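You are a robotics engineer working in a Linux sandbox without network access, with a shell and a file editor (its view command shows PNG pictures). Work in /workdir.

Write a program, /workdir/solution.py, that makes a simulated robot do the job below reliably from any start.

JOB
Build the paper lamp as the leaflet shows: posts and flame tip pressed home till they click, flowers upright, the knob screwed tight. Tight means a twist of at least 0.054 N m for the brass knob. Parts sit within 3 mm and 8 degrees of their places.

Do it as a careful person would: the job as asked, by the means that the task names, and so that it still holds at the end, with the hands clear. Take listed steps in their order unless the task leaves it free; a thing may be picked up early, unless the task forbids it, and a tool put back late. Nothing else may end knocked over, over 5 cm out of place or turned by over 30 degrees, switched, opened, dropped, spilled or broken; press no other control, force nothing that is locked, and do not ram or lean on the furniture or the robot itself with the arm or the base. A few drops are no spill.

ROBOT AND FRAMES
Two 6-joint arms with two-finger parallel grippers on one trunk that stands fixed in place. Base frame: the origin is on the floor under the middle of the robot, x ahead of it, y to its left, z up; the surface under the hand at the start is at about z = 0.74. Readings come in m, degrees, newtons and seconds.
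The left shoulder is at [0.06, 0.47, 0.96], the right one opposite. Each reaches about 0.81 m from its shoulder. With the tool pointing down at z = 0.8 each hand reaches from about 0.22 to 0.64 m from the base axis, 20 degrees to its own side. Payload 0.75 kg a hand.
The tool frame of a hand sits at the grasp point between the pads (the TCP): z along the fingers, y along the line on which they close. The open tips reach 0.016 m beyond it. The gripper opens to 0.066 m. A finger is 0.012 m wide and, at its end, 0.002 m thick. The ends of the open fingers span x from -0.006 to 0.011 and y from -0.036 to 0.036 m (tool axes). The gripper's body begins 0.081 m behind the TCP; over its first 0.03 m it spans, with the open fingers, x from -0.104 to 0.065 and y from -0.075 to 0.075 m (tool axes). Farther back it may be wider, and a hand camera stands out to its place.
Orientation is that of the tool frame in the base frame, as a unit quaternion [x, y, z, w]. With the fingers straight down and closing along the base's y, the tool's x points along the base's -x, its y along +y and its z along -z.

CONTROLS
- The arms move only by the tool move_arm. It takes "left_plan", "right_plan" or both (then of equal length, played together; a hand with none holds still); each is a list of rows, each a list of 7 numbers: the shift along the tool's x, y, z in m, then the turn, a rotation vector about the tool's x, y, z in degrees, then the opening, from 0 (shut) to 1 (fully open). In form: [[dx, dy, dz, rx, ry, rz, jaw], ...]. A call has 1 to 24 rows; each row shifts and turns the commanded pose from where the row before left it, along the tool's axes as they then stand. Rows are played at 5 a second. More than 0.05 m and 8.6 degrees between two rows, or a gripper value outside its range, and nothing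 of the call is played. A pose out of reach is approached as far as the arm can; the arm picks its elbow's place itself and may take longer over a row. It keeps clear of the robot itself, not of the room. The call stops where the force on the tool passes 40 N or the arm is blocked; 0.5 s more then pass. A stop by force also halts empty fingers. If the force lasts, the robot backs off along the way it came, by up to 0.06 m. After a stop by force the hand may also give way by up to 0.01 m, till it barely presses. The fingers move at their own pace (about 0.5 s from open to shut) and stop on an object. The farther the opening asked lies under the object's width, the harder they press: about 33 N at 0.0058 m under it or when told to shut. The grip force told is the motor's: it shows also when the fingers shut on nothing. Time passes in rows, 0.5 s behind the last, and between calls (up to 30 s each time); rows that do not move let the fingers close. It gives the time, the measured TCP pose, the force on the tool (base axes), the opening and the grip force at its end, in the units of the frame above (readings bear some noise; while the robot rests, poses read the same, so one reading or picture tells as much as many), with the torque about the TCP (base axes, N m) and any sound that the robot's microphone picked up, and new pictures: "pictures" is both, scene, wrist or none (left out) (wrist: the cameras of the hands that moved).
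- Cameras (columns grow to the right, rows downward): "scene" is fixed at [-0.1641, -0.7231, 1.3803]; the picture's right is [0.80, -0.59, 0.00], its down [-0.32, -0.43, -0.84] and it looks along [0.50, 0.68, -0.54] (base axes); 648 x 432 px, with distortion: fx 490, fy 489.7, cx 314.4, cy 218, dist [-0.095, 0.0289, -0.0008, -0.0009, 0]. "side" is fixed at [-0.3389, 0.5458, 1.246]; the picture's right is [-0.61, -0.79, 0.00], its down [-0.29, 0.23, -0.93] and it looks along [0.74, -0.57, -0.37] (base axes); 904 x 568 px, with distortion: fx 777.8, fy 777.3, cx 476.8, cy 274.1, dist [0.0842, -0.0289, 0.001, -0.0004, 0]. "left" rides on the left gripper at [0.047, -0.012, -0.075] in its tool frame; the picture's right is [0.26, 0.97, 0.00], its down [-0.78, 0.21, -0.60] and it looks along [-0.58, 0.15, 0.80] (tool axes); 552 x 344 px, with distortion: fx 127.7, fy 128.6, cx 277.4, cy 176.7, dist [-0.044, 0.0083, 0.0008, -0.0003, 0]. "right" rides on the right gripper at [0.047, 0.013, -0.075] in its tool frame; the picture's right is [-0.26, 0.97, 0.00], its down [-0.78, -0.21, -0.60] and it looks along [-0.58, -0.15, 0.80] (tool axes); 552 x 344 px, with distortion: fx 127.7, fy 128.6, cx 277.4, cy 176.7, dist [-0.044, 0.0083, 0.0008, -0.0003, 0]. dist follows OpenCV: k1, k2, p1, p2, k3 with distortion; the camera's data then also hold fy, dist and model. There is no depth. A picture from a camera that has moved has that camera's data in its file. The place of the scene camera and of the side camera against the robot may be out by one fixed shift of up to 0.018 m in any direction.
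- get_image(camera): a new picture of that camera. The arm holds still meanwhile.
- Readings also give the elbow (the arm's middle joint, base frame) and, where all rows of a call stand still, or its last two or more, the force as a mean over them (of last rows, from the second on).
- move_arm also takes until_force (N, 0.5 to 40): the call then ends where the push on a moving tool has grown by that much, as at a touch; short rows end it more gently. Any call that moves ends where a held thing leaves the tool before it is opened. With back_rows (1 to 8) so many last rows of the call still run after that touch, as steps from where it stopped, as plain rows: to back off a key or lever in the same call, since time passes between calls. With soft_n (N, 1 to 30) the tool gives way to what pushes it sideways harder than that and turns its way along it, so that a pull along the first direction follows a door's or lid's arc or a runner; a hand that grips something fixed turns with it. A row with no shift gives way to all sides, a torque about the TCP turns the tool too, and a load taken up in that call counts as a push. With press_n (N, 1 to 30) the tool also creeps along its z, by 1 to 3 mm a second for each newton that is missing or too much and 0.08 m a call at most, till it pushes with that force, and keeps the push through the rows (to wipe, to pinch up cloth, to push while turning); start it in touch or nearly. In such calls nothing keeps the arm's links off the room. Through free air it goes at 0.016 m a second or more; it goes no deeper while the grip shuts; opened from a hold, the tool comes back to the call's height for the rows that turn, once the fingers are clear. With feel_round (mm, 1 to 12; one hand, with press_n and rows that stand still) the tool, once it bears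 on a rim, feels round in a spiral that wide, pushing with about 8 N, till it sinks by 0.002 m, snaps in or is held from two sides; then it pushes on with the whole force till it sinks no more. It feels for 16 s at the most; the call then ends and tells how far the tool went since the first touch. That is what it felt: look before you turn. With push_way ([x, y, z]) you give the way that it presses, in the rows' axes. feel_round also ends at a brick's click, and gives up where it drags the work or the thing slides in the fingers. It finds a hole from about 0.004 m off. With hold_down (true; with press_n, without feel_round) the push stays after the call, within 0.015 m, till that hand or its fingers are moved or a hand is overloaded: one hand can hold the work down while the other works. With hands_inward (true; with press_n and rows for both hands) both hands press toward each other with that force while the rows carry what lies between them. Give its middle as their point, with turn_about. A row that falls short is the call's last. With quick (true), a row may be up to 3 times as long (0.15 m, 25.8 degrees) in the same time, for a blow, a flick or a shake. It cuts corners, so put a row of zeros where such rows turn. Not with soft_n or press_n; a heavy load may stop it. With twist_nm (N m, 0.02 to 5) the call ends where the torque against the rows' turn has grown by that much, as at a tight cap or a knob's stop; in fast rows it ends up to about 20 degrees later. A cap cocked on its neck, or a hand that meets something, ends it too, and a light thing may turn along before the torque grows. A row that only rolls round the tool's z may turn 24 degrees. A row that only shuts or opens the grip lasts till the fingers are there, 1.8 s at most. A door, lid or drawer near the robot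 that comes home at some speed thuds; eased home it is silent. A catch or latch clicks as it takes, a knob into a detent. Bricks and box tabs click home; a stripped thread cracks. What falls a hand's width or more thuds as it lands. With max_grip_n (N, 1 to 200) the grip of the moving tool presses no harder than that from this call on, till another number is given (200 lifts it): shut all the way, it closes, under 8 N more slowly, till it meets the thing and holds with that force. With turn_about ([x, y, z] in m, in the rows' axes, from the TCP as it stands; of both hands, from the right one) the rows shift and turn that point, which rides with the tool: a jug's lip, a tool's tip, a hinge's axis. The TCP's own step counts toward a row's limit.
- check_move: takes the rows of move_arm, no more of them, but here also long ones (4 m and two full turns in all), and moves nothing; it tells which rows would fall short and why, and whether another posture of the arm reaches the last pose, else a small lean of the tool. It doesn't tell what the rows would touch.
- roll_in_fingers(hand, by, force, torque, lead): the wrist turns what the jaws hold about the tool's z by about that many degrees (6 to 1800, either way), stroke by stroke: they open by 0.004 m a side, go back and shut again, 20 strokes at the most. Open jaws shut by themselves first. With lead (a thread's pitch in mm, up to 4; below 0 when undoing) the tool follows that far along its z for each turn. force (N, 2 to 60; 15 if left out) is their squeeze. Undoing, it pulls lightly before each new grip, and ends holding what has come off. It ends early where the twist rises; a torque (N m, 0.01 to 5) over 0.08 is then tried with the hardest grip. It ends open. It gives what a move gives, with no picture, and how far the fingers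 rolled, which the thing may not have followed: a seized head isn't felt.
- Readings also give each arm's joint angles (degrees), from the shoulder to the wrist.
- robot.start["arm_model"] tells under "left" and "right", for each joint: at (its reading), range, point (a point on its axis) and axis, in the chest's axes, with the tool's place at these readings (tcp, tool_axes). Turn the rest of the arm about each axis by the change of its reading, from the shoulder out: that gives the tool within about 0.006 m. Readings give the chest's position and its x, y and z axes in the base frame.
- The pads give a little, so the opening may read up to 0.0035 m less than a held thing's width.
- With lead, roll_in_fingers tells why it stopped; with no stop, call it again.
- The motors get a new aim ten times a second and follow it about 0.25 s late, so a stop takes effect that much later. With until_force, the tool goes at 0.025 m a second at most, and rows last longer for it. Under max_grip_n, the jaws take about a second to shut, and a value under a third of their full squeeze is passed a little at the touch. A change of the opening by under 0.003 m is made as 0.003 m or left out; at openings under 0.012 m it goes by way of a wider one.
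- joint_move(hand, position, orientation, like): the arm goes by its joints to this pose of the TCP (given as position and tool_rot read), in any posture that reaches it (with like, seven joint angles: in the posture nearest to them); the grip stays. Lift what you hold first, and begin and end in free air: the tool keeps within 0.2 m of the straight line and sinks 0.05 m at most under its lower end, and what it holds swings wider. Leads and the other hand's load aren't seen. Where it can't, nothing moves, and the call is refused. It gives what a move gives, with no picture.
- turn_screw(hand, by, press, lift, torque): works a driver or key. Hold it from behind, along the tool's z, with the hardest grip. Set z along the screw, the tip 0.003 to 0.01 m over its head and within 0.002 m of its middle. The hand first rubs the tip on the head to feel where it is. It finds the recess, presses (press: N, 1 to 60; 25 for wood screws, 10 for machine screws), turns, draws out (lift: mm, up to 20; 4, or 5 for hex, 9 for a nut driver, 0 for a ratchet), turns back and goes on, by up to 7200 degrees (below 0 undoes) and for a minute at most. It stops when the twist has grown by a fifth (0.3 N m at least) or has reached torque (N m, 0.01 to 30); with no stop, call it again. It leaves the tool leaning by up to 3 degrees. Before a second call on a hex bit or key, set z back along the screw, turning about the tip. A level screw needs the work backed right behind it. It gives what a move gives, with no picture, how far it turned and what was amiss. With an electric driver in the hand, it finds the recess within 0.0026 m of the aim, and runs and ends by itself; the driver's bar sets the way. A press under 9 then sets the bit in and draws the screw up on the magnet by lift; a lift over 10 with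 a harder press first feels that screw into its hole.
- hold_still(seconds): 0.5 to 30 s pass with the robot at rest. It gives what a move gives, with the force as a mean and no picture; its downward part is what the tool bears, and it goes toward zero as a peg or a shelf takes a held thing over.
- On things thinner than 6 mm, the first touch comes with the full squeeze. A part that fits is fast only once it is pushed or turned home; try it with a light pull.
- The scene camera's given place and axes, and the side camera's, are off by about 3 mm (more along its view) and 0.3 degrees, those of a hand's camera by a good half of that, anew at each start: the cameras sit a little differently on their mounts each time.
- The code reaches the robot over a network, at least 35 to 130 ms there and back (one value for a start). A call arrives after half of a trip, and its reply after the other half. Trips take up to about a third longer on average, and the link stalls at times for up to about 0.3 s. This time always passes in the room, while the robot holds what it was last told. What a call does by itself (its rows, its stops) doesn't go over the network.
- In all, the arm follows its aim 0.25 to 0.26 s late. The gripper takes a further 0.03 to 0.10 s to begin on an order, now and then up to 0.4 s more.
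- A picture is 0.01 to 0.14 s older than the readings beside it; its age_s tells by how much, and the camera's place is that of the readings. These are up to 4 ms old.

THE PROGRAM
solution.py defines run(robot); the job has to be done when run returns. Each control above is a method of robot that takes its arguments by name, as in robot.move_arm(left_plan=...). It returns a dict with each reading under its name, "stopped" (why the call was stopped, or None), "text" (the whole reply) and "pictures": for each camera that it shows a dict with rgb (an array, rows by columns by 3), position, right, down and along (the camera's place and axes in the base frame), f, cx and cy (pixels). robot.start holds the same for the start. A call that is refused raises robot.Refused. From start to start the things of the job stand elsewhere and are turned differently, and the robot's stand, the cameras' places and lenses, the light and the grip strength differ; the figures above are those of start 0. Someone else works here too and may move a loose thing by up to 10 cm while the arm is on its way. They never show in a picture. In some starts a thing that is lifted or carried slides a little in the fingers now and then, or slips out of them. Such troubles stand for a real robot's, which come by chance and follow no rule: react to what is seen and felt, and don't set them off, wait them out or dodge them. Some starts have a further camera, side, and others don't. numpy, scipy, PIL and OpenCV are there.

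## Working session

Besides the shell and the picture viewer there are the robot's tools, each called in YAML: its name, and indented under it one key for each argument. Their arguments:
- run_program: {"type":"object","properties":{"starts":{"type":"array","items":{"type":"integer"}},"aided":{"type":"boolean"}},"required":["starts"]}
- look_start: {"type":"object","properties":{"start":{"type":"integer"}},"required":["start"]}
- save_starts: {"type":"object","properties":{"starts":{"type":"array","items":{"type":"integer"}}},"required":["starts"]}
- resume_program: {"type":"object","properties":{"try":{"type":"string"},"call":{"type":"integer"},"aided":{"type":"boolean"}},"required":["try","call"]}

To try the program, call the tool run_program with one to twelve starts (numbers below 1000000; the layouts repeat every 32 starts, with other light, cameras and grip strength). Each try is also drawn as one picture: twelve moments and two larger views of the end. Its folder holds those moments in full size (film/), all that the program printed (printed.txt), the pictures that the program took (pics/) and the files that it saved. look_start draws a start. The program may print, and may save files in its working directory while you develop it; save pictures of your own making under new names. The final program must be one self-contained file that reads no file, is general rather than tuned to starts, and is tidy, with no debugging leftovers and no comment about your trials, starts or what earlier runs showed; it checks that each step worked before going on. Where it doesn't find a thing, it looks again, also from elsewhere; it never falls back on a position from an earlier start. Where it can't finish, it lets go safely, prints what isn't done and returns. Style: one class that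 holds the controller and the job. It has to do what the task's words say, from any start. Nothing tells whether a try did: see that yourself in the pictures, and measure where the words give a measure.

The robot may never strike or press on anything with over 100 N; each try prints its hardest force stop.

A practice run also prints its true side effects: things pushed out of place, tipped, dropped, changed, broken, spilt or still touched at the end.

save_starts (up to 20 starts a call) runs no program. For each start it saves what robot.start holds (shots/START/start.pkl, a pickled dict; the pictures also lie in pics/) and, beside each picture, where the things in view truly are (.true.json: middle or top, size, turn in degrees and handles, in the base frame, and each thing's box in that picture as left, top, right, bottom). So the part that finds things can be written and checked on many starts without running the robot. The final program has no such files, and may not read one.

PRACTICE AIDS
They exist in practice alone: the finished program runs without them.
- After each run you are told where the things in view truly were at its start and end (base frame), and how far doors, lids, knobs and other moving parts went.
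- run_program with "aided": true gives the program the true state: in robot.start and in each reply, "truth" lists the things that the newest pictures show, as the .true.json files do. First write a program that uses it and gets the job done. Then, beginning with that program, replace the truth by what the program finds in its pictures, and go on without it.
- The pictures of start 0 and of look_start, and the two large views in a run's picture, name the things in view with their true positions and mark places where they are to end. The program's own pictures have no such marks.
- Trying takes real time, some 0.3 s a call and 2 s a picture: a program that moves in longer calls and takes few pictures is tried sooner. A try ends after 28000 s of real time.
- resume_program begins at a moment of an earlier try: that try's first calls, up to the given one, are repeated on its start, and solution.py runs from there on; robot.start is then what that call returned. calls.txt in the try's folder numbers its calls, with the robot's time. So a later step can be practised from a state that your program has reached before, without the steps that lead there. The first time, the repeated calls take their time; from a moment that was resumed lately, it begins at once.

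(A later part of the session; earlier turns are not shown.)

```bash
cd /workdir && cat src/85_job.py src/90_run.py && cat dev/drop.py
```

```text
    # The job.

    def add(self, name, shape, place=None):
        self.things.append(make_thing(name, shape, place))
        return self.things[-1]

    def built_in(self, thing):
        return any(thing is part for part in self.lamp)

    def loose(self, kind):
        return [thing for thing in self.things if kind_of(thing) == kind and not self.built_in(thing)]

    def take_stock(self):
        """Calibrates both arms while they look over the board, and finds the parts."""
        self.find_board()
        base = self.add("base", BASE, pose(Z * MAT_Z))
        base.seat, base.sure, self.lamp = np.eye(4), True, [base]
        for count, (slot, bed) in enumerate(zip(SLOTS, BEDS), 1):
            self.add("pane %d" % count, PANE, slot).sure = True
            self.add("post %d" % count, POST, bed).sure = True
        views = []
        for arm in (self.right, self.left):
            self.park(self.other(arm))
            views += self.calibrate(arm, SURVEY[arm.side])
        for name, shape in (("lid", LID), ("candle", CANDLE), ("flame", FLAME), ("knob", KNOB)):
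            thing = self.add(name, shape)
            for fit in sightings(views, thing)[:1]:
                note("found", name, fit.quality, fit.contrast, 1e3 * apply(fit.pose, shape.middle))
                thing.pose = fit.pose
                for view in views:
                    view.blockers.append(make_thing(name, shape, fit.pose, 0.002))
        with contextlib.suppress(Stuck):
            self.see_lamp(views, 0.003)

    def site_cost(self, site):
        """How hard the rest of the lamp would be to build at a site."""
        place, cost = pose([*site, MAT_Z]), 0.0
        for kind, feeder in (("post", self.right), ("pane", self.left), ("lid", self.right)):
            way, thing = HANDLING[kind], self.loose(kind)[0]
            for seat in SEATS[kind]:
                stances = self.stances(thing, way, shifted(place @ seat, Z * way.free), way.rim + 0.02 - way.free, self.lamp)
                cost += min([each.cost ** 2 + (each.arm is not feeder) * (0.4 if kind in PASSING else 9) for each in stances],
                            default=20)
        return cost

    def choose_site(self):
        """Where the lamp is best built: where it stands, unless the arms reach it badly there."""
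        here = self.lamp[0].pose[:2, 3]
        sites = [here] + [np.array([x, y]) for x in (0, -0.045, -0.086) for y in (-0.033, 0, 0.033)]
        costs = [self.site_cost(site) + 2 * (site is not here) + 15 * norm(site - here) for site in sites]
        note("sites", np.array(costs))
        return sites[int(np.argmin(costs))]

    def prepare_site(self):
        """Draws the base within easy reach, and sees to it that the knob can still be had once the lamp stands."""
        site, base, knob = self.choose_site(), self.lamp[0], self.loose("knob")[0]
        here = base.pose[:2, 3]
        ghosts = [make_thing("lamp", FINISHED, shifted(base.pose, np.append(way * (site - here), 0))) for way in (1, 0.5, 0)]
        self.find(knob)
        for _ in range(3):
            takes = self.takes(knob)
            self.things += ghosts
            try:
                places = self.stances(knob, HANDLING["knob"], ghosts[0].pose @ SEATS["knob"][0], 0.03, ghosts[1:])
                route = self.pair(self.at_rest(knob), places)
                if not places or (route and route.cost < 3 and self.gap_round(knob, knob.pose, ghosts) > 0.022):
                    break
                route = self.stopover(knob, takes, places)
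            finally:
                del self.things[-len(ghosts):]
            if route:
                self.relay(knob, route)
            elif not takes:
                self.rake(knob)
        if norm(site - here) > 0.01:
            self.drag_lamp(site)

    def fetch(self, thing, seat):
        """Picks a part up, after moving it to a handier place where that is needed."""
        if not thing.sure:
            self.find(thing)
        route, thing.sure = self.route(thing, seat), False
        for _ in range(3):
            detour = None if route and route.cost < 2.6 else self.stopover(thing, self.takes(thing), self.at_seat(thing, seat))
            if detour and (not route or route.cost > detour.onward + detour.take.cost / 2 + 0.8):
                self.relay(thing, detour)
            elif not route and kind_of(thing) != "pane":
                self.rake(thing)
            else:
                break
            route = self.route(thing, seat)
        if not route:
            raise Stuck("the %s is out of reach" % thing.name)
        note("route", thing.name, route.cost, route.take.arm.side, route.place.arm.side,
             deg(np.arccos(-route.take.grasp[2, 2])), deg(np.arccos(-route.place.grasp[2, 2])))
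        self.pick_up(thing, route.take)

    def get_ready(self, thing, seat):
        """Gets a part into a hand that can put it in; gives that hand's stance at the seat."""
        kind = kind_of(thing)
        for _ in range(5):
            arm = self.left if self.left.held is thing else self.right
            if arm.held is None:
                self.fetch(thing, seat)
                continue
            stance = self.held_stance(arm, seat)
            if stance:
                return stance
            if kind in PASSING:
                stances = self.at_seat(thing, seat)
                holds = [(each.way, each.grasp) for each in stances if each.arm is not arm and each.cost < stances[0].cost + 2]
                self.hand_over(arm, holds + [(PASSING[kind], grasp) for _, grasp in PASSING[kind].holds])
            else:
                self.put_aside(arm)
        raise Stuck("the %s cannot be held so that it goes in" % thing.name)

    def install(self, thing, seat):
        """Takes a part from wherever it has got to into its seat, and makes it fast."""
        if self.built_in(thing):
            arm = self.nearest_arm(middle_of(thing))
            self.make_room(arm)
        else:
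            stance = self.get_ready(thing, seat)
            arm = stance.arm
            self.put_in(stance, seat)
        self.check_seat(arm, thing)
        if kind_of(thing) in PRESSING:
            self.press_home(thing)
        if kind_of(thing) == "knob":
            self.tighten(thing)

    def check_seat(self, arm, thing):
        if kind_of(thing) == "flame":
            self.secure_candle(arm)
        if not (thing.clicked and kind_of(thing) in PRESSING or self.sits(arm, thing)):
            raise Stuck("the %s does not sit in its place" % thing.name)

    def secure_candle(self, arm):
        """Puts the candle back into its ring where plugging the flame on has dislodged it."""
        _, candle, flame = self.lamp
        if not self.sits(arm, candle):
            flame.pose = None
            self.persist(self.install, candle, SEATS["candle"][0])
            self.adopt(flame, flame.seat)

    def next_part(self, kind, seat):
        """Of the like parts that are left, the one that is easiest to bring to a seat."""
        parts = self.loose(kind)
        if len(parts) == 1:
            return parts[0]
        routes = [self.route(part, seat) if part.sure else None for part in parts]
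        return parts[int(np.argmin([route.cost + 0.1 * k if route else np.inf for k, route in enumerate(routes)]))]

    def withdraw(self, arm):
        """Backs a hand away from what it is close to; one that holds a built-in part lets go first."""
        if self.emptied(arm):
            lost, arm.held = arm.held, None
            lost.pose = arm.source if norm((lost.pose - arm.source)[:2, 3]) < 0.02 else lost.pose
        if arm.held is not None and not self.built_in(arm.held) and self.caught(arm, self.home(arm.held)):
            self.adopt(arm.held, shifted(self.home(arm.held), Z * arm.way.rest))
        if arm.held is not None and not self.built_in(arm.held):
            self.lift_clear(arm)
        elif arm.held is not None or self.clearance(arm, [arm.q])[0] < 0.015:
            self.let_go(arm)
            self.move_lamp(self.lamp[0].pose)

    def persist(self, step, *arguments, tries=6):
        """Does a step, and after a mishap frees the hands, looks again and begins it anew."""
        for attempt in range(tries):
            try:
                if not self.lamp[0].sure:
                    self.find_lamp()
                return step(*arguments)
            except (Stuck, self.robot.Refused) as reason:
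                print("Trouble: %s." % reason)
                note("TROUBLE", reason)
                for arm in self.arms:
                    with contextlib.suppress(Stuck, self.robot.Refused):
                        self.withdraw(arm)
                if attempt == tries - 1:
                    raise Stuck(reason) from None

    def find_lamp(self):
        """Looks for the lamp where it stood, then wherever the base may show."""
        base = self.lamp[0]
        last = base.pose
        for views in self.search(middle_of(base)):
            for guess in [last] + [fit.pose for fit in sightings(views, base)[:2]]:
                angle = heading(last) + wrap(heading(guess) - heading(last), np.pi / 2)
                self.move_lamp(pose(guess[:3, 3], turn(Z * angle)))
                with contextlib.suppress(Stuck):
                    return self.see_lamp(views, 0.006)
            self.move_lamp(last)
        raise Stuck("the lamp is not to be found")

    def build(self):
        self.take_stock()
        for kind, seats in SEATS.items():
            if kind == "post":
                self.persist(self.prepare_site)
            for seat in seats:
                self.persist(self.install, self.next_part(kind, seat), seat)
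                checkpoint(self, kind)

    def left_to_do(self):
        steps = [kind for kind, seats in SEATS.items() for _ in seats]
        return [*steps[max(len(self.lamp) - 1, 0):], "tightening the knob"]

    def finish(self):
        """Puts down what is still held and takes both hands away."""
        for arm in self.arms:
            with contextlib.suppress(Stuck, self.robot.Refused):
                if arm.held is not None:
                    self.put_aside(arm)
            with contextlib.suppress(Stuck, self.robot.Refused):
                self.park(arm)


def run(robot):
    builder = LampBuilder(robot)
    try:
        builder.build()
        print("The lamp is built.")
    except (Stuck, robot.Refused) as reason:
        print("Not finished, because %s. Not done: %s." % (reason, ", ".join(builder.left_to_do())))
    finally:
        builder.finish()
_pick=LampBuilder.pick_up; _DONE=set(); _R=[None]
def pick_up(s,thing,stance):
    if _R[0] is None: _R[0]=np.random.default_rng(int(abs(sum(s.robot.start['left_position']))*1e4))
    r=_R[0]
    if thing.name not in _DONE:
        _DONE.add(thing.name)
        if r.random()<0.4:
            arm=stance.arm; h=r.uniform(0.012,0.03)
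            s.make_room(arm); s.take(thing,stance); s.rise(arm,h); say('INJECT drop',thing.name,round(h*1e3))
            s.set_opening(arm,stance.way.opening); s.rise(arm,0.02); s.set_opening(arm,0.0)
            raise Stuck('regripped')
    return _pick(s,thing,stance)
LampBuilder.pick_up=pick_up
@guarded
def run(j):
    try:
        if not globals().get('RESUME'): j.build()
        else:
            steps=[(k,s) for k,ss in SEATS.items() for s in ss]
            for n in range(len(j.lamp)-1,len(steps)):
                k,s=steps[n]
                if n==2: j.persist(j.prepare_site)
                j.persist(j.install,j.next_part(k,s),s); checkpoint(j,k)
        say('ALL DONE')
    except Stuck as e: say('GAVE UP',e,traceback.format_exc()[-600:]); print('GAVE UP',e)
    j.finish()
```

```bash
cd /workdir && cat src/82_insert.py
```

```text
    # Putting parts into the lamp.

    def see_lamp(self, views, shift=0.0015, count=None):
        """Measures where the lamp stands, by all of its parts or by so many of them."""
        def fit(shift):
            return fit_edges(views, self.lamp[:count], leeway((shift, shift, 0.0004), 0.15, 500 * shift))

        base = self.lamp[0]
        self.move_lamp(pose([*base.pose[:2, 3], MAT_Z], turn(Z * heading(base.pose))))
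        best = fit(shift)
        if best.quality < 0.5 and shift < 0.006:
            best, shift = fit(0.006), 0.006
        note("lamp", best.quality, best.count, 1e3 * best.pose[:3, 3], deg(heading(best.pose)))
        base.sure = best.quality > 0.45
        if not base.sure:
            raise Stuck("the lamp is not where it was")
        self.move_lamp(best.pose)
        if shift > 0.004:
            self.move_lamp(fit(0.001).pose)

    def move_lamp(self, place):
        for thing in self.lamp:
            thing.pose = place @ thing.seat

    def offset(self, arm, seat):
        """How far the held part's origin is from its seat."""
        return arm.held.pose[:3, 3] - (self.lamp[0].pose @ seat)[:3, 3]

    def over(self, arm, seat, height, aside=(0, 0), lean=(0, 0, 0)):
        """The tool pose that has the held part this far over its seat, leaning by a rotation vector."""
        return twisted(self.lamp[0].pose @ seat, np.r_[aside, height, lean]) @ inverse(arm.grip)

    def sight(self, arm, watched=False):
        """Measures the lamp and the held part, also through the other hand's camera where that watches."""
        views = [self.look(each) for each in (arm, self.other(arm))[:1 + watched]]
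        self.see_lamp(views[-1:])
        if watched:
            own = fit_edges(views[:1], self.lamp, leeway((0.0015, 0.0015, 0.0004), 0.15, 0.75))
            self.move_lamp(own.pose if own.quality > 0.5 else self.lamp[0].pose)
            fit = fit_edges(views[1:], self.lamp, leeway(0.001, 0.2, 0.2), arm.held.pose[:3, 3])
            note("watcher", own.quality, own.count, fit.quality, fit.count, 1e3 * fit.motion[:3, 3])
            views[1].pose = inverse(fit.motion) @ views[1].pose if fit.quality > 0.4 else views[1].pose
            self.see_slide(arm, views[1])
        self.see_grip(arm, views)
        if norm(twist_between(arm.planned, arm.grip)[3:]) > rad(16):
            raise Stuck("the %s has swung round in the fingers" % arm.held.name)

    def height(self, arm, seat):
        return self.offset(arm, seat)[2]

    def lower(self, arm, seat, top, bottom, aside, lean, free):
        """Lowers the held part over its seat, from one height to another."""
        heights = np.linspace(top, bottom, int((top - bottom) / 0.002) + 2)
        self.creep(arm, [self.over(arm, seat, height, aside, lean) for height in heights], free)
        note("lower", 1e3 * (self.offset(arm, seat) - [*aside, bottom]), self.reply[arm.side + "_contact_force"])

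    def sink(self, arm, seat):
        """Lets the held part down in its seat as far as it goes under a light push."""
        self.glide(arm, self.over(arm, seat, arm.way.rest - 0.001), 0.003, push=-Z * 1.0)
        note("in", 1e3 * self.offset(arm, seat))

    def watch(self, arm, seat):
        """Brings the other hand's camera to where it sees the held part from the side; False where it has no room."""
        watcher, way = self.other(arm), arm.way
        lowest = self.through(arm, [self.over(arm, seat, way.rim - 0.005)])[0]
        point = apply(self.lamp[0].pose @ seat, Z * way.shown)
        self.set_opening(watcher, FULL_OPENING)
        for q in self.viewpoints(watcher, point, 0.12, (), self.tool(arm)[:3, 1]):
            if self.clearance(watcher, [q], beside=lowest)[0] > 0.02:
                self.travel(watcher, q)
                return True
        return False

    def enter(self, arm, seat, watched=False):
        """Finds the mouth of the seat: leaning, the part dips its lowest corner in, slides home and is righted."""
        way, outward = arm.way, (self.lamp[0].pose @ seat)[:3, 3] - SHOULDER[arm.side] - arm.errors[12:]
        corners = [self.lamp[0].pose[:3, :3] @ unit(np.array([*corner, 0])) for corner in CORNERS]
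        toward = max(corners, key=lambda corner: corner @ outward - sum(
            self.solve(arm, self.over(arm, seat, height, lean=np.cross(Z, corner) * rad(way.lean + 2))) is None
            for height in (0, way.rim + 0.012)))
        lean, clear, misses, aim = np.cross(Z, toward) * rad(way.lean), way.rim + 0.005, [], np.zeros(2)
        for attempt in range(14):
            aside = self.random.normal(size=2) * min(attempt, 4) * 0.0003 - toward[:2] * way.lead
            self.lower(arm, seat, clear + 0.004, clear, aside, lean, True)
            self.sight(arm, watched)
            if norm(self.offset(arm, seat) - [*aside, clear]) > 0.005:
                continue
            self.lower(arm, seat, clear, way.rim - 0.003, aside + aim, lean, False)
            aim = np.clip(aim - 0.4 * (self.offset(arm, seat)[:2] - aside), -0.0012, 0.0012)
            for force in (0, 1, 2, 3):
                if not way.inside < self.height(arm, seat) < way.rim + 0.003:
                    break
                goal = self.over(arm, seat, way.rim - 0.004, aside + 1.6 * toward[:2] * way.lead, lean)
                self.glide(arm, goal, 0.002, push=force * (toward * way.lead * 400 - Z))
                note("slide", 1e3 * self.offset(arm, seat), self.reply[arm.side + "_contact_force"])
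            if way.lean and self.height(arm, seat) < way.rim - 0.0005:
                self.glide(arm, self.over(arm, seat, way.inside - 0.0035), 0.002, push=-Z * 2.0)
                note("righted", 1e3 * self.offset(arm, seat), self.reply[arm.side + "_contact_force"])
            self.sight(arm, watched)
            error = np.clip(np.median(misses) - way.rim, 0, 0.002) if misses else 0.0
            misses.append(self.height(arm, seat))
            if kind_of(arm.held) == "knob":
                if self.start_thread(arm, seat):
                    return
            elif misses[-1] - error < way.inside or arm.held.clicked:
                self.make_room(arm)
                return self.sink(arm, seat)
            else:
                self.rise(arm, 0.008)
        arm.awry = not watched
        raise Stuck("the %s does not find its seat" % arm.held.name)

    def plug(self, arm, seat):
        """Sets the flame on its peg: there it gives under a light push, or else takes the candle along when lifted."""
        way, upright = arm.way, np.zeros(3)
        self.lower(arm, seat, way.rim + 0.009, way.rim + 0.005, (0, 0), upright, True)
        for attempt in range(8):
            self.sight(arm)
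            aside = self.random.normal(size=2) * min(attempt, 3) * 0.0003
            self.lower(arm, seat, way.rim + 0.004, way.rim - 0.002, aside, upright, False)
            heights = [self.height(arm, seat)]
            for force in (4, 7, 9):
                self.push_down(arm, self.over(arm, seat, 0, aside), force)
                heights.append(self.height(arm, seat))
                if heights[-1] < way.inside or min(max(heights), way.rim) - heights[-1] > 0.0009 or arm.held.clicked:
                    return
            if self.caught(arm, seat):
                return
        arm.awry = True
        raise Stuck("the flame does not find its peg")

    def caught(self, arm, seat):
        """Lifts the flame or the knob a little; True, and it is let down again, where the part under it comes along."""
        lift, start, under = TRIAL_LIFT.get(kind_of(arm.held)), self.height(arm, seat), self.lamp[-1]
        if lift is None or norm(self.offset(arm, seat)) > arm.way.rim + 0.005:
            return False
        for extra in (0, 0.001, 0.002):
            if self.height(arm, seat) < start + lift:
                self.glide(arm, self.over(arm, seat, start + lift + extra), 0.002, free=False)
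        view = self.look(arm)
        fits = [fit_edges([view], [copy_at(under, shifted(under.pose, Z * height))], leeway((0.001, 0.001, 0.0015), 2, 0),
                          arm.held.pose[:3, 3]) for height in (0, 0.004, 0.008)]
        note("hangs", 1e3 * self.height(arm, seat), *[(round(fit.quality, 2), round(float(1e3 * (fit.pose[2, 3] - under.pose[2, 3])), 1)) for fit in fits])
        risen = max(fits, key=lambda fit: fit.quality).pose[2, 3] - under.pose[2, 3]
        if risen < 0.001 + lift / 4 and not arm.held.clicked:
            return False
        self.glide(arm, self.over(arm, seat, arm.way.rest), 0.002, free=False)
        return True

    def pane_over(self, arm, seat, corner, tilt, swing=0.0):
        """The tool pose that has a pane's near lower corner this far from its groove's mouth, the far one tilted up."""
        place = pose(PANE_CORNERS[0] + corner + Z * HANDLING["pane"].rim, turn(Z * rad(swing)) @ turn(-Y * rad(tilt)))
        return self.lamp[0].pose @ seat @ place @ pose(-PANE_CORNERS[0]) @ inverse(arm.grip)

    def pane_corners(self, arm, seat):
        """How far the held pane's lower corners are from the mouths of their grooves."""
        corners = apply(inverse(self.lamp[0].pose @ seat) @ arm.held.pose, PANE_CORNERS)
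        return corners - PANE_CORNERS - Z * HANDLING["pane"].rim

    def hover(self, arm, seat, watched):
        """Holds the tilted pane over its near groove; True where the cameras then show it there."""
        self.creep(arm, [self.pane_over(arm, seat, Z * height, 5) for height in np.linspace(0.021, 0.015, 4)])
        self.sight(arm, watched)
        return norm(self.pane_corners(arm, seat)[0] - Z * 0.015) < 0.004

    def thread_near_corner(self, arm, seat, aim, spread):
        """Dips the tilted pane's near corner into its groove, and mends the aim; True where it sinks in."""
        wanted = np.array([0.0006, self.random.normal() * spread, 0.0])
        heights = np.linspace(0.013, -0.003, 8)
        self.creep(arm, [self.pane_over(arm, seat, wanted + aim + Z * height, 5) for height in heights], False)
        near = self.pane_corners(arm, seat)[0]
        note("near", 1e3 * near, 1e3 * wanted[1], 1e3 * aim)
        aim[:2] = np.clip(aim - 0.3 * (near - wanted), -0.0012, 0.0012)[:2]
        return near[2] < -0.0012

    def thread_far_corner(self, arm, seat):
        """Levels the pane about its near corner; True where the far one has sunk into its groove as well."""
        for attempt in range(6):
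            swing = self.random.normal() * min(attempt, 3) * 0.15
            self.glide(arm, self.pane_over(arm, seat, [0.0005, 0, -0.005], 5, swing), 0.003, free=False)
            if self.pane_corners(arm, seat)[0, 2] > -0.0025:
                return False
            tools = [self.pane_over(arm, seat, [-0.0005, 0, -0.005], tilt, swing) for tilt in np.linspace(5, 1, 6)]
            self.creep(arm, tools, False)
            note("far", 1e3 * self.pane_corners(arm, seat).ravel(), swing)
            if self.pane_corners(arm, seat)[1, 2] < -0.0018:
                return True
        return False

    def seen_in_grooves(self, arm, seat, count, watched):
        """Whether the cameras show so many of the pane's lower corners in their grooves."""
        self.sight(arm, watched)
        corners = self.pane_corners(arm, seat)[:count]
        note("corners", 1e3 * corners.ravel())
        return (np.abs(corners[:, :2]) < 0.0024).all() and (corners[:, 2] < -0.001).all()

    def thread(self, arm, seat, watched):
        """Threads a pane into both grooves."""
        aim = np.zeros(3)
        for attempt in range(20):
            if (self.hover(arm, seat, watched) and self.thread_near_corner(arm, seat, aim, min(attempt, 4) * 0.00015)
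                    and self.seen_in_grooves(arm, seat, 1, watched)
                    and self.thread_far_corner(arm, seat) and self.seen_in_grooves(arm, seat, 2, watched)):
                return
            self.glide(arm, shifted(self.tool(arm), Z * (0.021 - self.pane_corners(arm, seat)[:, 2].min())), 0.005, free=False)
        raise Stuck("the pane does not find its grooves")

    def let_down(self, arm, seat):
        """Lets a pane down its grooves, as far as the hand has room."""
        way = arm.way
        heights = np.arange(0.001, way.free + 0.001, 0.002)
        path = self.through(arm, [self.over(arm, seat, height) for height in heights])
        last = min(heights[self.clearance(arm, path, way.opening, [arm.held]) > 0.002], default=way.free)
        for height in (0.12, 0.102, 0.07, 0.035, last):
            self.glide(arm, self.over(arm, seat, height), 0.005, free=False)
            note("down", 1e3 * self.offset(arm, seat), 1e3 * height)
            if self.height(arm, seat) > height + 0.006:
                raise Stuck("the pane jams in its grooves")

    def push_down(self, arm, goal, force):
        """Pushes with a force from where the hand is, straight over a tool pose."""
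        self.follow(arm, self.through(arm, [shifted(goal, Z * (self.tool(arm)[2, 3] - goal[2, 3]))]), push=-Z * force)
        note("press", force, 1e3 * (self.tool(arm)[:3, 3] - goal[:3, 3]), self.reply[arm.side + "_contact_force"])

    def press(self, arm, goal, least, travel):
        """Pushes down toward a tool pose, ever harder, until it clicks or the hand slides off."""
        for force in range(least, 32, 3):
            self.push_down(arm, goal, force)
            miss = self.tool(arm)[:3, 3] - goal[:3, 3]
            if arm.held.clicked or miss[2] < -travel or norm(miss[:2]) > travel:
                break
        self.relax(arm)

    def held_stance(self, arm, seat):
        """The stance in which an arm can put its part in as it holds it, or None."""
        way = HANDLING[kind_of(arm.held)]
        place, grasp = shifted(self.lamp[0].pose @ seat, Z * way.free), inverse(arm.grip)
        if arm.way is not way or arm.awry or distance(arm.held.shape, apply(grasp, PADS)) > 0.002:
            return None
        return self.stance(arm, arm.held, way, place, grasp, way.rim + 0.02 - way.free)

    def home(self, thing):
        """The seat that a part is nearest to, turned about the upright as the part is."""
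        place = inverse(self.lamp[0].pose) @ thing.pose
        seat = min(SEATS[kind_of(thing)], key=lambda each: norm(each[:3, 3] - place[:3, 3]))
        return pose(seat[:3, 3], turn(Z * heading(place)))

    def sits(self, arm, thing):
        """Looks at a built-in part from several sides; False, and the part loose again, where it is not in its place.

        A post or the flame may still stand proud, and the flame may lean on its peg: pressing mends that.
        """
        kind, views = kind_of(thing), [self.look(arm)]
        seat, proud = (self.home(thing), HANDLING[kind].rest) if kind in PRESSING else (thing.seat, 0)
        spin, under = 2 * (len(HANDLING[kind].spins) < 5), [part is thing for part in self.lamp].index(True)
        for attempt in range(3):
            top = apply(self.lamp[0].pose @ seat, Z * thing.shape.high[2])
            views += filter(None, [self.inspect(arm, top, 0.13, views, thing.pose[:3, 1])])
            self.see_lamp(views[-2:], count=under)
            place = self.lamp[0].pose @ shifted(seat, Z * proud / 2)
            fit = fit_edges(views[-2:], [copy_at(thing, place)], leeway((0.001, 0.001, 0.004), 2, spin), middle_of(thing))
            for angle in range(6 * (fit.quality < 0.75)):
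                guess = twisted(place, np.r_[0, 0, 0.003, rad(18) * np.cos(angle), rad(18) * np.sin(angle), 0])
                askew = fit_edges(views[-2:], [copy_at(thing, guess)], leeway(0.003, 8, spin), middle_of(thing))
                fit = askew if askew.quality > fit.quality + 0.08 and askew.count > fit.count else fit
            off = twist_between(self.lamp[0].pose @ seat, fit.pose)
            note("misfit", thing.name, fit.quality, fit.count, 1e3 * off[:3], deg(off[3:]))
            lean = rad(22 if kind == "flame" and attempt else 6)
            if fit.quality > 0.5 and norm(off[:2]) < 0.003 and off[2] < 0.0028 + proud and norm(off[3:]) < lean:
                seen = inverse(self.lamp[0].pose) @ fit.pose
                thing.seat = seen if kind == "flame" else shifted(seat, Z * np.clip(off[2], 0, proud))
                self.move_lamp(self.lamp[0].pose)
                return True
        del self.lamp[under:]
        thing.pose, thing.sure = fit.pose, fit.quality > 0.6
        return False

    def adopt(self, thing, seat):
        """From now on the part moves with the lamp."""
        thing.seat = seat
        self.lamp.append(thing)
        self.move_lamp(self.lamp[0].pose)

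    def put_in(self, stance, seat):
        """Puts the held part into its seat and lets go of it."""
        arm, way, seat = stance.arm, stance.way, seat @ stance.spin
        thing, kind = arm.held, kind_of(arm.held)
        self.make_room(arm)
        self.travel(arm, stance.path[0])
        arm.planned = arm.grip
        self.sight(arm)
        watched = kind in PASSING and self.watch(arm, seat)
        if watched:
            self.sight(arm, True)
        if kind == "pane":
            self.thread(arm, seat, watched)
            self.make_room(arm)
            self.let_down(arm, seat)
        elif kind == "flame":
            self.plug(arm, seat)
        else:
            self.enter(arm, seat, watched)
        if kind in PRESSING and not thing.clicked:
            self.press(arm, self.over(arm, seat, 0), *((10, 0.0025) if kind == "flame" else (4, 0.0035)))
        self.adopt(thing, shifted(seat, Z * way.rest) if kind == "knob" else seat)
        self.let_go(arm)
        self.move_lamp(self.lamp[0].pose)

    def press_on_top(self, thing, shun=None):
        """Pushes a post or the flame home from its top, where the fingers cannot slide; gives the arm that did it."""
        stances = self.stances(thing, PRESSING[kind_of(thing)], thing.pose, 0.01)
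        stance = self.best(sorted(stances, key=lambda each: each.cost + 2 * (each.arm is shun)), thing)
        arm, seat = stance.arm, self.home(thing)
        self.make_room(arm)
        lean = 3 if kind_of(thing) == "flame" else 1.2
        self.take(thing, stance, leeway((0.0005, 0.0005, 0.0007), lean, 0.5), thing.pose[:3, 3])
        self.press(arm, self.over(arm, seat @ stance.spin, 0), 4, 0.012)
        thing.seat = seat
        self.let_go(arm)
        self.move_lamp(self.lamp[0].pose)
        return arm

    def press_home(self, thing):
        """Presses a part till it clicks, from either side; without a click it has to be seen to be home."""
        arm = None
        for _ in range(4):
            if not thing.clicked:
                arm = self.press_on_top(thing, arm)
                self.check_seat(arm, thing)
        off = twist_between(self.home(thing), thing.seat)
        if not thing.clicked and (off[2] > 0.0015 or norm(off[3:]) > rad(6)):
            raise Stuck("the %s does not click home" % thing.name)

    def drag_lamp(self, goal):
        """Slides the base over the mat by the candle in its ring."""
        base, candle, flame = self.lamp
        way, move = HANDLING["candle"], np.append(goal - base.pose[:2, 3], 0)
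        ends = [(stance, self.solve(stance.arm, shifted(candle.pose @ stance.spin @ stance.grasp @ pose(-Z * 0.04), move)))
                for stance in self.stances(candle, way, candle.pose, 0.01)]
        stance = self.best([stance for stance, q in ends if q is not None and self.comfort(q) > 5
                            and self.clearance(stance.arm, [q], way.opening, self.lamp, alone=True)[0] > 0.01], candle)
        arm = stance.arm
        self.make_room(arm)
        self.take(candle, stance)
        seat, start, arm.planned = candle.seat @ stance.spin, shifted(self.tool(arm), -base.pose[:3, 3] * [1, 1, 0]), arm.grip
        self.lamp, flame.pose = [base], None
        try:
            for _ in range(16):
                move, before = np.append(goal - base.pose[:2, 3], 0), candle.pose[:3, 3]
                if norm(self.offset(arm, seat)) > 0.005:
                    self.rise(arm, 0.012)
                    self.enter(arm, seat)
                elif norm(move) < 0.005:
                    break
                else:
                    step = unit(move) * min(norm(move) + 0.002, 0.02)
                    self.glide(arm, shifted(start, base.pose[:3, 3] * [1, 1, 0] + step), 0.003, push=2.5 * unit(move) - 3 * Z)
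                    self.move_lamp(shifted(base.pose, (candle.pose[:3, 3] - before) * [1, 1, 0]))
                self.see_lamp([self.look(arm)], 0.003)
                note("drag", 1e3 * self.offset(arm, seat))
        finally:
            self.lamp = [base, candle, flame]
            self.move_lamp(base.pose)
        self.let_go(arm)
        self.see_lamp([self.look(arm)])

    # Screwing the knob on.

    def sweep(self, arm, knob, place, grasp):
        """The turns about the knob's axis, clockwise in order, through which an arm can carry a hold on it."""
        turns = [np.eye(4)]
        for sign in (1, -1):
            last = self.solve(arm, place @ grasp)
            for angle in range(10, 81, 10):
                each = pose((0, 0, 0), turn(Z * sign * rad(angle)))
                q = self.solve(arm, place @ each @ grasp)
                if (q is None or last is None or self.comfort(q) < 8 or np.abs(q - last).max() > rad(35)
                        or self.clearance(arm, [q], HANDLING["knob"].opening, [knob], alone=True)[0] < 0.002):
                    break
                turns, last = [each, *turns] if sign > 0 else [*turns, each], q
        return turns

    def stroke(self, arm, tools, axis):
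        """Turns the gripped knob, pressing lightly; gives the twist at the end, as read and from the wrist's lag."""
        self.follow(arm, self.through(arm, tools), push=-Z * 1.5)
        lever = self.tool(arm)[:3, 3] - axis
        moment = self.reply[arm.side + "_moment"] + np.cross(lever, self.reply[arm.side + "_contact_force"])
        return moment[2], twist_between(tools[-1], self.tool(arm))[5] * STIFFNESS[5]

    def start_thread(self, arm, seat):
        """Gives the knob a first turn on its stud; True where a light pull then shows that the thread has taken."""
        self.sink(arm, seat)
        self.push_down(arm, self.tool(arm), 3)
        place, grasp = arm.held.pose, inverse(arm.grip)
        tools = [place @ each @ grasp for each in self.sweep(arm, arm.held, place, grasp) if heading(each) <= 0]
        self.stroke(arm, tools, place[:3, 3])
        note("started", len(tools), 1e3 * self.offset(arm, seat))
        if any(self.caught(arm, self.home(arm.held)) for _ in range(2)):
            return True
        self.glide(arm, self.over(arm, seat, arm.way.rim + 0.009))
        return False

    def see_knob(self, arm, knob):
        """Measures the lamp, and how far the knob still stands over the lid."""
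        view = self.look(arm)
        self.see_lamp([view])
        fit = fit_edges([view], [knob], leeway((0.0002, 0.0002, 0.0007), 0, 0))
        if fit.quality > 0.45:
            knob.seat = shifted(knob.seat, Z * (fit.pose[2, 3] - knob.pose[2, 3]))
            self.move_lamp(self.lamp[0].pose)
        note("knob", fit.quality, 1e3 * (knob.seat[2, 3] - SEATS["knob"][0][2, 3]))
        return knob.seat[2, 3] - SEATS["knob"][0][2, 3]

    def tighten(self, knob):
        """Screws the knob down stroke by stroke; the grip is so light that it slips before the lamp turns along."""
        way = HANDLING["knob"]
        choices = [(stance, self.sweep(stance.arm, knob, knob.pose @ stance.spin, stance.grasp))
                   for stance in self.stances(knob, way, knob.pose, 0.01)]
        stance, turns = self.best(sorted(choices, key=lambda each: each[0].cost + 20 / len(each[1])), knob)
        arm, twists, step = stance.arm, self.twists, PITCH * (len(turns) - 1) / 36
        self.make_room(arm)
        arm.way = way
        self.set_opening(arm, way.opening)
        self.travel(arm, stance.path[2])
        self.see_knob(arm, knob)
        self.glide(arm, knob.pose @ stance.spin @ stance.grasp, 0.008)
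        done, seated = len(turns) - sum(heading(each) < 0 for each in turns), 0
        for _ in range(int(0.011 / max(step, 1e-4))):
            gap = self.see_knob(arm, knob)
            tools = [knob.pose @ stance.spin @ each @ stance.grasp for each in turns]
            self.follow(arm, self.through(arm, tools[:done][::-1]))
            self.settle(arm, tools[0], 0.0012, 3)
            seated += gap < 0.0012
            self.set_opening(arm, 0.0, max_grip_n=SCREWING_GRIP + min(max(seated - 6, 0), 6))
            if abs(arm.width - way.width) > 0.004:
                raise Stuck("the fingers did not get hold of the knob")
            twists.append(self.stroke(arm, tools, knob.pose[:3, 3]))
            note("stroke", len(turns), *twists[-1], self.reply[arm.side + "_finger_force"], arm.width)
            self.relax(arm)
            self.set_opening(arm, way.opening, max_grip_n=200)
            knob.seat, done = shifted(knob.seat, -Z * min(step, max(gap, 0))), len(turns)
            if len(twists) > 6 and gap < 0.0018:
                read, felt = (twists[-3:] - np.median(twists[:int(len(twists) * 0.6)], axis=0)).T
                if read[1:].mean() > TIGHT and felt[1:].min() > 1.6 * TIGHT and felt.mean() > 1.9 * TIGHT:
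                    print("The knob is tight, with about %.2f N m." % felt[1:].mean())
                    return self.let_go(arm)
        raise Stuck("the knob does not get tight")
```

```bash
cd /workdir && cat src/50_parts.py src/55_find.py src/57_holds.py
```

```text
# The parts. Each has its origin in the middle of its underside and z up.

def turned(profile, warm=True):
    """A shape turned from a (radius, height) profile."""
    solids = [cylinder(2 * min(a[0], b[0]) + abs(a[0] - b[0]) * 0.5 - 2e-4, (a[1], b[1]))
              for a, b in zip(profile, profile[1:]) if b[1] > a[1]]
    return make_shape(solids, [], profile, 0.0015, warm)


CORNERS = [(0.05 * i, 0.05 * j) for i in (-1, 1) for j in (-1, 1)]
BASE_TOP, SOCKET_DEPTH, POST_TOP, GROOVE = 0.022, 0.013, 0.145, 0.0024
BASE = make_shape([prism(0.1316, (0, 0.0218)), cylinder(0.0492, (0, 0.0284))],
                  [prism(0.0169, (BASE_TOP - SOCKET_DEPTH, 0.03), at) for at in CORNERS]
                  + [cylinder(0.0395, (0.0218, 0.03))],
                  [(0.03, 0.022), (0.0248, 0.022), (0.0248, 0.0285), (0.0195, 0.0285), (0.0195, 0.022), (0, 0.022)])
POST = make_shape([prism(0.016, (0, POST_TOP)), cylinder(0.0078, (0, 0.154))],
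                  [box(*pair, (0.0123, 0.146)) for side in ((0.0046, 0.009), (-0.009, -0.0046))
                   for pair in ((side, (-GROOVE, GROOVE)), ((-GROOVE, GROOVE), side))],
                  [(0.004, POST_TOP), (0.004, 0.154), (0.003, 0.155), (0, 0.155)])
PANE = make_shape([box((-0.045, 0.045), (-0.002, 0.002), (0, 0.13))],
                  [box((-0.0351, 0.0351), face, (0.007, 0.123)) for face in ((-0.003, -0.0019), (0.0019, 0.003))])
PANE_CORNERS = np.array([-0.045 * X, 0.045 * X])
LID = make_shape([prism(0.128, (0, 0.01)), cylinder(0.0058, (0, 0.02))],
                 [prism(0.0098, (-0.001, 0.011), at) for at in CORNERS]
                 + [prism(0.033, (-0.001, 0.011), 0.49 * np.array(at)) for at in CORNERS],
                 [(0.003, 0.01), (0.003, 0.02), (0, 0.02)])
CANDLE = turned([(0, 0), (0.019, 0), (0.019, 0.0414), (0.0034, 0.0414), (0.0034, 0.049), (0, 0.049)], warm=False)
FLAME = turned([(0.0034, 0.008), (0.0034, 0), (0.008, 0), (0.008, 0.0095), (0.0089, 0.015), (0.006, 0.025), (0.0005, 0.035),
                (0, 0.035)])
KNOB = turned([(0, 0), (0.0086, 0), (0.0086, 0.012), (0.0138, 0.012), (0.0138, 0.0208), (0, 0.0208)])

# The board with its rack and rails, the room round it, and a hand as it blocks a view.
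RACK = box((-0.04, 0.07), (0.115, 0.3), (MAT_Z, 0.776))
SLOTS = [pose([0.015, 0.135 + 0.048 * k, 0.75]) for k in range(4)]
BEDS = [pose([-0.125 + 0.048 * k, -0.1122, 0.766], turn(X * np.pi / 2)) for k in range(4)]
BOARD = make_shape([RACK] + [box((-0.15, 0.045), (y - 0.005, y + 0.005), (MAT_Z, 0.758)) for y in (-0.23, -0.15)])
ROOM = Record(solids=[box((DESK_EDGE, 0.6), (-0.9, 0.9), (0.6, DESK_Z)),
                      box(*np.c_[MAT_MIDDLE - MAT_HALF, MAT_MIDDLE + MAT_HALF], (0.6, MAT_Z)),
                      box((0.1, 0.6), (-0.9, 0.9), (0.6, 0.78)), box((0.17, 0.6), (-0.9, 0.9), (0.6, 0.9)),
                      box((0.12, 0.6), (-0.5, 0), (0.6, 0.86)), box((0.15, 0.6), (-0.5, 0), (0.6, 1.01)),
                      box((DESK_EDGE, 0.6), (0.47, 0.9), (0.6, 0.87)), box((DESK_EDGE, 0.6), (-0.9, -0.56), (0.6, 0.8)),
                      box((-0.12, 0.6), (-0.9, -0.68), (0.97, 1.3)), box((0.25, 0.6), (-0.9, 0.9), (0.6, 2))])
TRUNK = Record(solids=[box((-0.5, 0.178), (-0.62, 0.62), (0, 0.836))])
PEDESTAL = Record(solids=[cylinder(0.31, (-0.3, -0.11)), cylinder(0.22, (-0.3, 0.04))])


def hand_shape(opening):
    blocks = [box((-0.02, 0.025), (-0.075, 0.075), (-0.1, -0.075)), box((-0.105, 0.068), (-0.024, 0.024), (-0.14, -0.068)),
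              prism(0.075, (-0.5, -0.1))]
    for depth, side in itertools.product(np.arange(0.008, 0.095, 0.008), (-1, 1)):
        size = min(depth, 0.07)
        across = sorted(side * (opening / 2 + np.array([0.0, 0.002 + 0.35 * size])))
        blocks.append(box((-0.001 - 0.33 * size, 0.01 + 0.3 * size), across, (0.016 - depth, 0.024 - depth)))
    return Record(solids=blocks, holes=[], low=np.array([-0.105, -0.075, -0.5]), high=np.array([0.068, 0.075, 0.016]))


def finger_edges(opening):
    """The outline of both fingers, as a shape without a body."""
    lines = np.vstack([(FINGER_OUTLINE + Y * opening / 2) * [1, side, 1] for side in (-1, 1)])
    counts = np.ceil(norm(lines[:, 1] - lines[:, 0], axis=1) / 0.002).astype(int)
    return Record(points=np.vstack([np.linspace(*line, n) for line, n in zip(lines, counts)]),
                  tangents=np.repeat(unit(lines[:, 1] - lines[:, 0]), counts, 0), flanks=np.zeros((0, 4)),
                  solids=[], holes=[], low=np.zeros(3), high=np.zeros(3), warm=False)


def board_likeness(view, shifts):
    """How well warm wood and grey mat in a view match the board's plan, for each shift of the camera."""
    points = np.array([(x, y, MAT_Z) for x in np.arange(-0.18, 0.1, 0.01) for y in np.arange(-0.455, 0.46, 0.014)])
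    warm = (np.abs(points[:, :2] - MAT_MIDDLE) > MAT_HALF).any(1)
    points[warm, 2] = DESK_Z
    for block in (*BOARD.solids, prism(0.132, (0, MAT_Z + BASE_TOP))):
        on = ((points[:, :2] > block.low[:2]) & (points[:, :2] < block.high[:2])).all(1)
        points[on, 2], warm[on] = block.high[2], True
    pixels = project(view, points - np.asarray(shifts)[:, None])
    colour = sample(view.soft, pixels)
    weight = in_sight(view, pixels) * (colour.mean(-1) > 60) + 1e-6
    warmth = np.log(colour[..., 0] / colour[..., 2])
    a, b = (c - (c * weight).sum(1, keepdims=True) / weight.sum(1, keepdims=True) for c in (warmth, warm + 0 * warmth))
    return (a * b * weight).sum(1) / np.sqrt((a * a * weight).sum(1) * len(points) + 1e-9)


# Finding loose parts: colour tells where to try, edges tell which part it is and how it lies.

def rests(*leans):
    """The turns in which a part can lie, from pairs of a lean in degrees and a count of headings."""
    return [turn(Z * 2 * np.pi * k / count) @ turn(Y * rad(lean)) for lean, count in leans for k in range(count)]


def looks(tint, steady, other=()):
    """A part's colour, the turns in which it may be put down, and the others in which it may be found."""
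    return Record(tint=tint, steady=steady, rests=[*steady, *other])


LOOKS = {"candle": looks("pale", rests((0, 1)), rests((90, 8), (-18, 1))),
         "flame": looks("yellow", rests((86, 12)), rests((106, 12), (0, 1))),
         "knob": looks("yellow", rests((0, 1), (68, 8)), rests((180, 1))),
         "lid": looks("dark", rests((0, 48))[:12]),
         "base": looks("dark", rests((0, 48))[:12]),
         "pane": looks("wood", [], [turn(Z * rad(a)) @ turn(X * np.pi / 2) for a in range(0, 180, 10)]),
         "post": looks("dark", rests((90, 36)))}


def tint(view, points, kind):
    """How far, from 0 to 1, the picture at these points has a part's colour, and how far glare lets that be told."""
    colour = sample(view.soft, project(view, points))
    r, g, b = np.log(colour / view.grey).T
    red, yellow = r - g, g - b
    trust = np.where((colour.min(1) > 225) & (kind != "pale"), 0.1, 1.0)
    return np.clip({"yellow": (yellow - 1.3 * red - 0.1) / 0.15,
                    "wood": (yellow - 0.05) / 0.15,
                    "dark": np.minimum((red - yellow) / 0.05, (red - 0.06) / 0.06),
                    "pale": (b + 0.2 - 3 * np.maximum(red - 0.1, 0) - 2 * np.maximum(yellow - 0.18, 0)
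                             + 3 * np.clip(yellow - 0.02, 0, 0.08)) / 0.7}[kind], 0, 1), trust


def resting(shape, rotation, place):
    """The pose of a shape that lies on the mat or the desk with its middle over a place."""
    ground = MAT_Z if (np.abs(place - MAT_MIDDLE) < MAT_HALF).all() else DESK_Z
    middle = rotation @ shape.middle
    return pose([*(place - middle[:2]), ground - (shape.skin @ rotation[2]).min()], rotation)


def perch(shape, place, others):
    """How far a shape has to be raised from a place to lie on top of the others there."""
    points, heights = apply(place, np.vstack([shape.points[::3], shape.skin])), np.arange(0, 0.032, 0.002)
    gaps = np.min([distance(other.shape, apply(inverse(other.pose), points + heights[:, None, None] * Z)).min(1)
                   for other in others], 0)
    return heights[np.argmax(gaps > -0.001)]


def middle_of(thing):
    return apply(thing.pose, thing.shape.middle)


def kind_of(thing):
    return thing.name.split()[0]


def is_large(thing):
    return norm(thing.shape.high - thing.shape.low) > 0.1


def others_in(view, thing):
    return [other for other in view.blockers if other.name != thing.name]


def contrast(views, thing):
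    """By how much a thing's outline, where it is thought to be, holds more of its colour than the rim round it."""
    size, local, sums = norm(thing.shape.high - thing.shape.low) / 2 + 0.003, inverse(thing.pose), np.zeros((2, 2))
    disc = np.stack(np.meshgrid(*[np.linspace(-size, size, 30)] * 2), -1).reshape(-1, 2)
    for view in views:
        eye = view.pose[:3, 3]
        points = middle_of(thing) + disc @ np.linalg.svd([middle_of(thing) - eye])[2][1:]
        points = points[unblocked(view, points, others_in(view, thing))]
        inner, outer = (hidden(thing.shape, apply(local, eye), apply(local, 2 * points - eye), grow) for grow in (0, 0.004))
        colour, trust = tint(view, points, LOOKS[kind_of(thing)].tint)
        sums += [[colour[part] @ trust[part], trust[part].sum()] for part in (inner, outer & ~inner)]
    return (sums[:, 0] / (sums[:, 1] + 3)) @ [1, -1]


def right_way_round(views, post):
    """From -1 to 1, how much more pale wood the views show at a post's peg than at its foot."""
    points, sums = apply(post.pose, np.outer([0.148, 0.152, 0.005, -0.005], Z)), np.zeros((2, 4))
    for view in views:
        seen = unblocked(view, points, others_in(view, post))
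        sums += [seen * tint(view, points, "wood")[0] * (1 - tint(view, points, "dark")[0]), seen]
    pale = sums[0] / (sums[1] + 0.1)
    return pale[:2].max() - pale[2:].max()


def fit_part(views, thing, shift, lean):
    """An edge fit of a single part that may be off by this much (m, degrees), with its contrast."""
    spin = lean if kind_of(thing) in ("base", "lid", "post", "pane") else 0
    fit = fit_edges(views, [thing], leeway(shift, lean, spin, thing.pose[:3, :3]), middle_of(thing))
    fit.contrast = contrast(views, copy_at(thing, fit.pose))
    if kind_of(thing) == "post":
        fit.contrast *= 0.75 + 0.25 * right_way_round(views, copy_at(thing, fit.pose))
    return fit


def sightings(views, thing, count=4):
    """Fits of a part at the places where the views show most of its colour, best first."""
    look, shape, step = LOOKS[kind_of(thing)], thing.shape, 0.003
    cells = np.stack(np.meshgrid(np.arange(-0.21, 0.095, step), np.arange(-0.53, 0.47, step), indexing="ij"), -1)
    level = MAT_Z + 0.55 * (shape.high - shape.low).min()
    points, total, known = np.c_[cells.reshape(-1, 2), np.full(cells.size // 2, level)], 0.0, 1e-9
    for view in views:
        way = view.pose[:3, 3] - points
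        colour, trust = tint(view, points, look.tint)
        weight = trust * unblocked(view, points, others_in(view, thing)) * way[:, 2] ** 4 / norm(way, axis=1) ** 6
        total, known = total + weight * colour, known + weight
    plan, known = ((each.reshape(cells.shape[:2])).astype(np.float32) for each in (total / known, known > 0.3))
    reach = np.arange(-33, 34) * step
    patch = np.stack(np.meshgrid(reach, reach, [0.0], indexing="ij"), -1).reshape(-1, 3)
    answers = []
    for rotation in look.rests:
        local = inverse(resting(shape, rotation, np.zeros(2)))
        inner = hidden(shape, apply(local, Z * 9), apply(local, patch + Z * DESK_Z)).reshape(67, 67).astype(np.float32)
        outer = cv2.dilate(inner, cv2.getStructuringElement(cv2.MORPH_ELLIPSE, (7, 7))) - inner
        inside, around = (cv2.filter2D(plan * known, -1, mask, borderType=0)
                          / (cv2.filter2D(known, -1, mask, borderType=0) + 0.15 * mask.sum()) for mask in (inner, outer))
        answers.append((inside - around) * (cv2.filter2D(known, -1, inner, borderType=0) > 0.5 * inner.sum()))
    answers, fits, first = np.array(answers), [], np.max(answers)
    for _ in range(count):
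        best = answers.max()
        if best < (0.4 * first if fits else 0.06):
            break
        place = cells[np.unravel_index(answers.max(0).argmax(), plan.shape)]
        near = norm(cells - place, axis=-1) < 0.008
        nearest = sorted(views, key=lambda view: norm(view.pose[:3, 3] - [*place, level]) + (
            not unblocked(view, np.array([[*place, level]]), others_in(view, thing))[0]))[:3]
        for k in np.argsort(-answers[:, near].max(1))[:8]:
            if answers[k, near].max() > 0.75 * best:
                guess = resting(shape, look.rests[k], cells[near][answers[k, near].argmax()])
                lift = perch(shape, guess, others_in(nearest[0], thing)) if is_large(thing) else 0.0
                fits += [fit_part(nearest, copy_at(thing, shifted(guess, Z * height)), 0.0035, 9 if shape.high[2] > 0.02 else 3)
                         for height in sorted({0.0, lift / 2, lift})]
        answers[:, norm(cells - place, axis=-1) < 0.02] = 0
    return sorted(fits, key=lambda fit: -fit.quality * fit.contrast)


# How each part is handled. A hold is a tool pose in the part's frame, listed with how much it is disliked.

def hold(point, tilt, depth):
    """The fingers lean by tilt degrees toward the part's x and reach past the point by depth."""
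    return tool_pose(point, 0, tilt) @ pose([-0.004, 0, depth - 0.016])


def handling(width, play, count, holds, lift=0.03, **seating):
    """A way to hold a part: its width there, the room for each open finger, how many turns of it are alike."""
    spins = [pose((0, 0, 0), turn(Z * 2 * np.pi * k / count)) for k in range(count)]
    return Record(width=width, opening=width + 2 * play, spins=spins, holds=holds, lift=lift, **seating)


# A part meets the rim of its seat at one height over its place, is inside at another, and is let go by a third.
HANDLING = {
    "candle": handling(0.038, 0.009, 18, [(abs(t - 35) / 30, hold((0, 0, 0.027), t, 0.009)) for t in (0, 15, 30, 45, 60)],
                       rim=0.0065, inside=0.0035, rest=0.0, free=0.0, lean=4, lead=0.0012),
    "flame": handling(0.017, 0.0045, 24,
                      [(abs(abs(t) - 52) / 25 + 0.5 * (t < 0) + (depth < 0.003), hold((0, 0, 0.012), t, depth))
                       for depth, tilts in ((0.0045, (35, 50, 65, 78, 95, 120)), (0.0022, (60, 90)))
                       for t in (*tilts, *np.negative(tilts))],
                      rim=0.0085, inside=0.0072, rest=0.006, free=0.0),
    "post": handling(0.016, 0.006, 4, [(abs(t - 55) / 20, hold((0, 0, 0.07), t, 0.005)) for t in (45, 55, 65, 75, 90)],
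                     rim=SOCKET_DEPTH, inside=SOCKET_DEPTH - 0.003, rest=0.003, free=0.0, lean=6, lead=0.0017, shown=0.06),
    "pane": handling(0.004, 0.007, 2,
                     [(abs(t - 25) / 20, hold((-0.015, 0, 0.118), t, 0.005)) for t in (22, 33, 45, 60)], 0.04,
                     rim=0.132, free=0.025, shown=0.142),
    "lid": handling(0.016, 0.005, 4, [(abs(t - 15) / 20, hold((-0.022, 0, 0.0065), t, 0.0046 - t / 25000)) for t in (0, 15, 30, 45)],
                    rim=0.01, inside=0.007, rest=0.0, free=0.0, lean=0, lead=0.0),
    "knob": handling(0.028, 0.007, 18, [(abs(t) / 30 + 0.5 * (t < 0), hold((0, 0, 0.016), t, 0.007))
                                        for t in (0, 20, 35, 50, 65, 85, -20, -35, -50, -65, -85)],
                     rim=0.01, inside=0.0083, rest=0.007, free=0.0, lean=0, lead=0.0006)}
PRESSING = {
    "post": handling(0.008, 0.009, 4, [(t / 30, hold((0, 0, POST_TOP + 0.0045 + t / 13000), t, 0)) for t in range(0, 76, 15)]),
    "flame": handling(0.014, 0.006, 18, [(t / 30, hold((0, 0, 0.024), t, 0.003)) for t in range(0, 76, 15)])}
PASSING = {
    "post": handling(0.016, 0.006, 4, [(0, hold((0, 0, 0.12), 60, 0.005)), (0.5, hold((0, 0, 0.12), 80, 0.005))]),
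    "pane": handling(0.004, 0.007, 2, [(0, hold((-0.031, 0, 0.123), 60, 0.005)), (1, hold((-0.039, 0, 0.11), 80, 0.005)),
                                       (4, hold((0, 0, 0.124), 45, 0.004))], 0.04)}
ENDWISE = {"flame": handling(0.035, 0.005, 36, [(1, pose(Z * 0.0175, turn(X * rad(a))) @ hold((0, 0, 0), 0, 0.004))
                                                for a in (-90, 90)])}
SEATS = {"candle": [pose(Z * BASE_TOP)],
         "flame": [pose(Z * (BASE_TOP + 0.0418))],
         "post": [pose([*CORNERS[k], BASE_TOP - SOCKET_DEPTH]) for k in (0, 3, 2, 1)],
         "pane": [pose((0, 0, 0), turn(Z * rad(a))) @ pose([0, 0.05, BASE_TOP]) for a in (0, 270, 180, 90)],
         "lid": [pose(Z * 0.154)],
         "knob": [pose(Z * 0.164)]}
TRIAL_LIFT = {"flame": 0.002, "knob": 0.004}  # less than takes the candle out of its ring, or the lid off its pegs
PITCH, TIGHT, SCREWING_GRIP = 0.001, 0.054, 14.0
FINISHED = make_shape([prism(0.132, (0, 0.165)), cylinder(0.006, (0, 0.174))])
```

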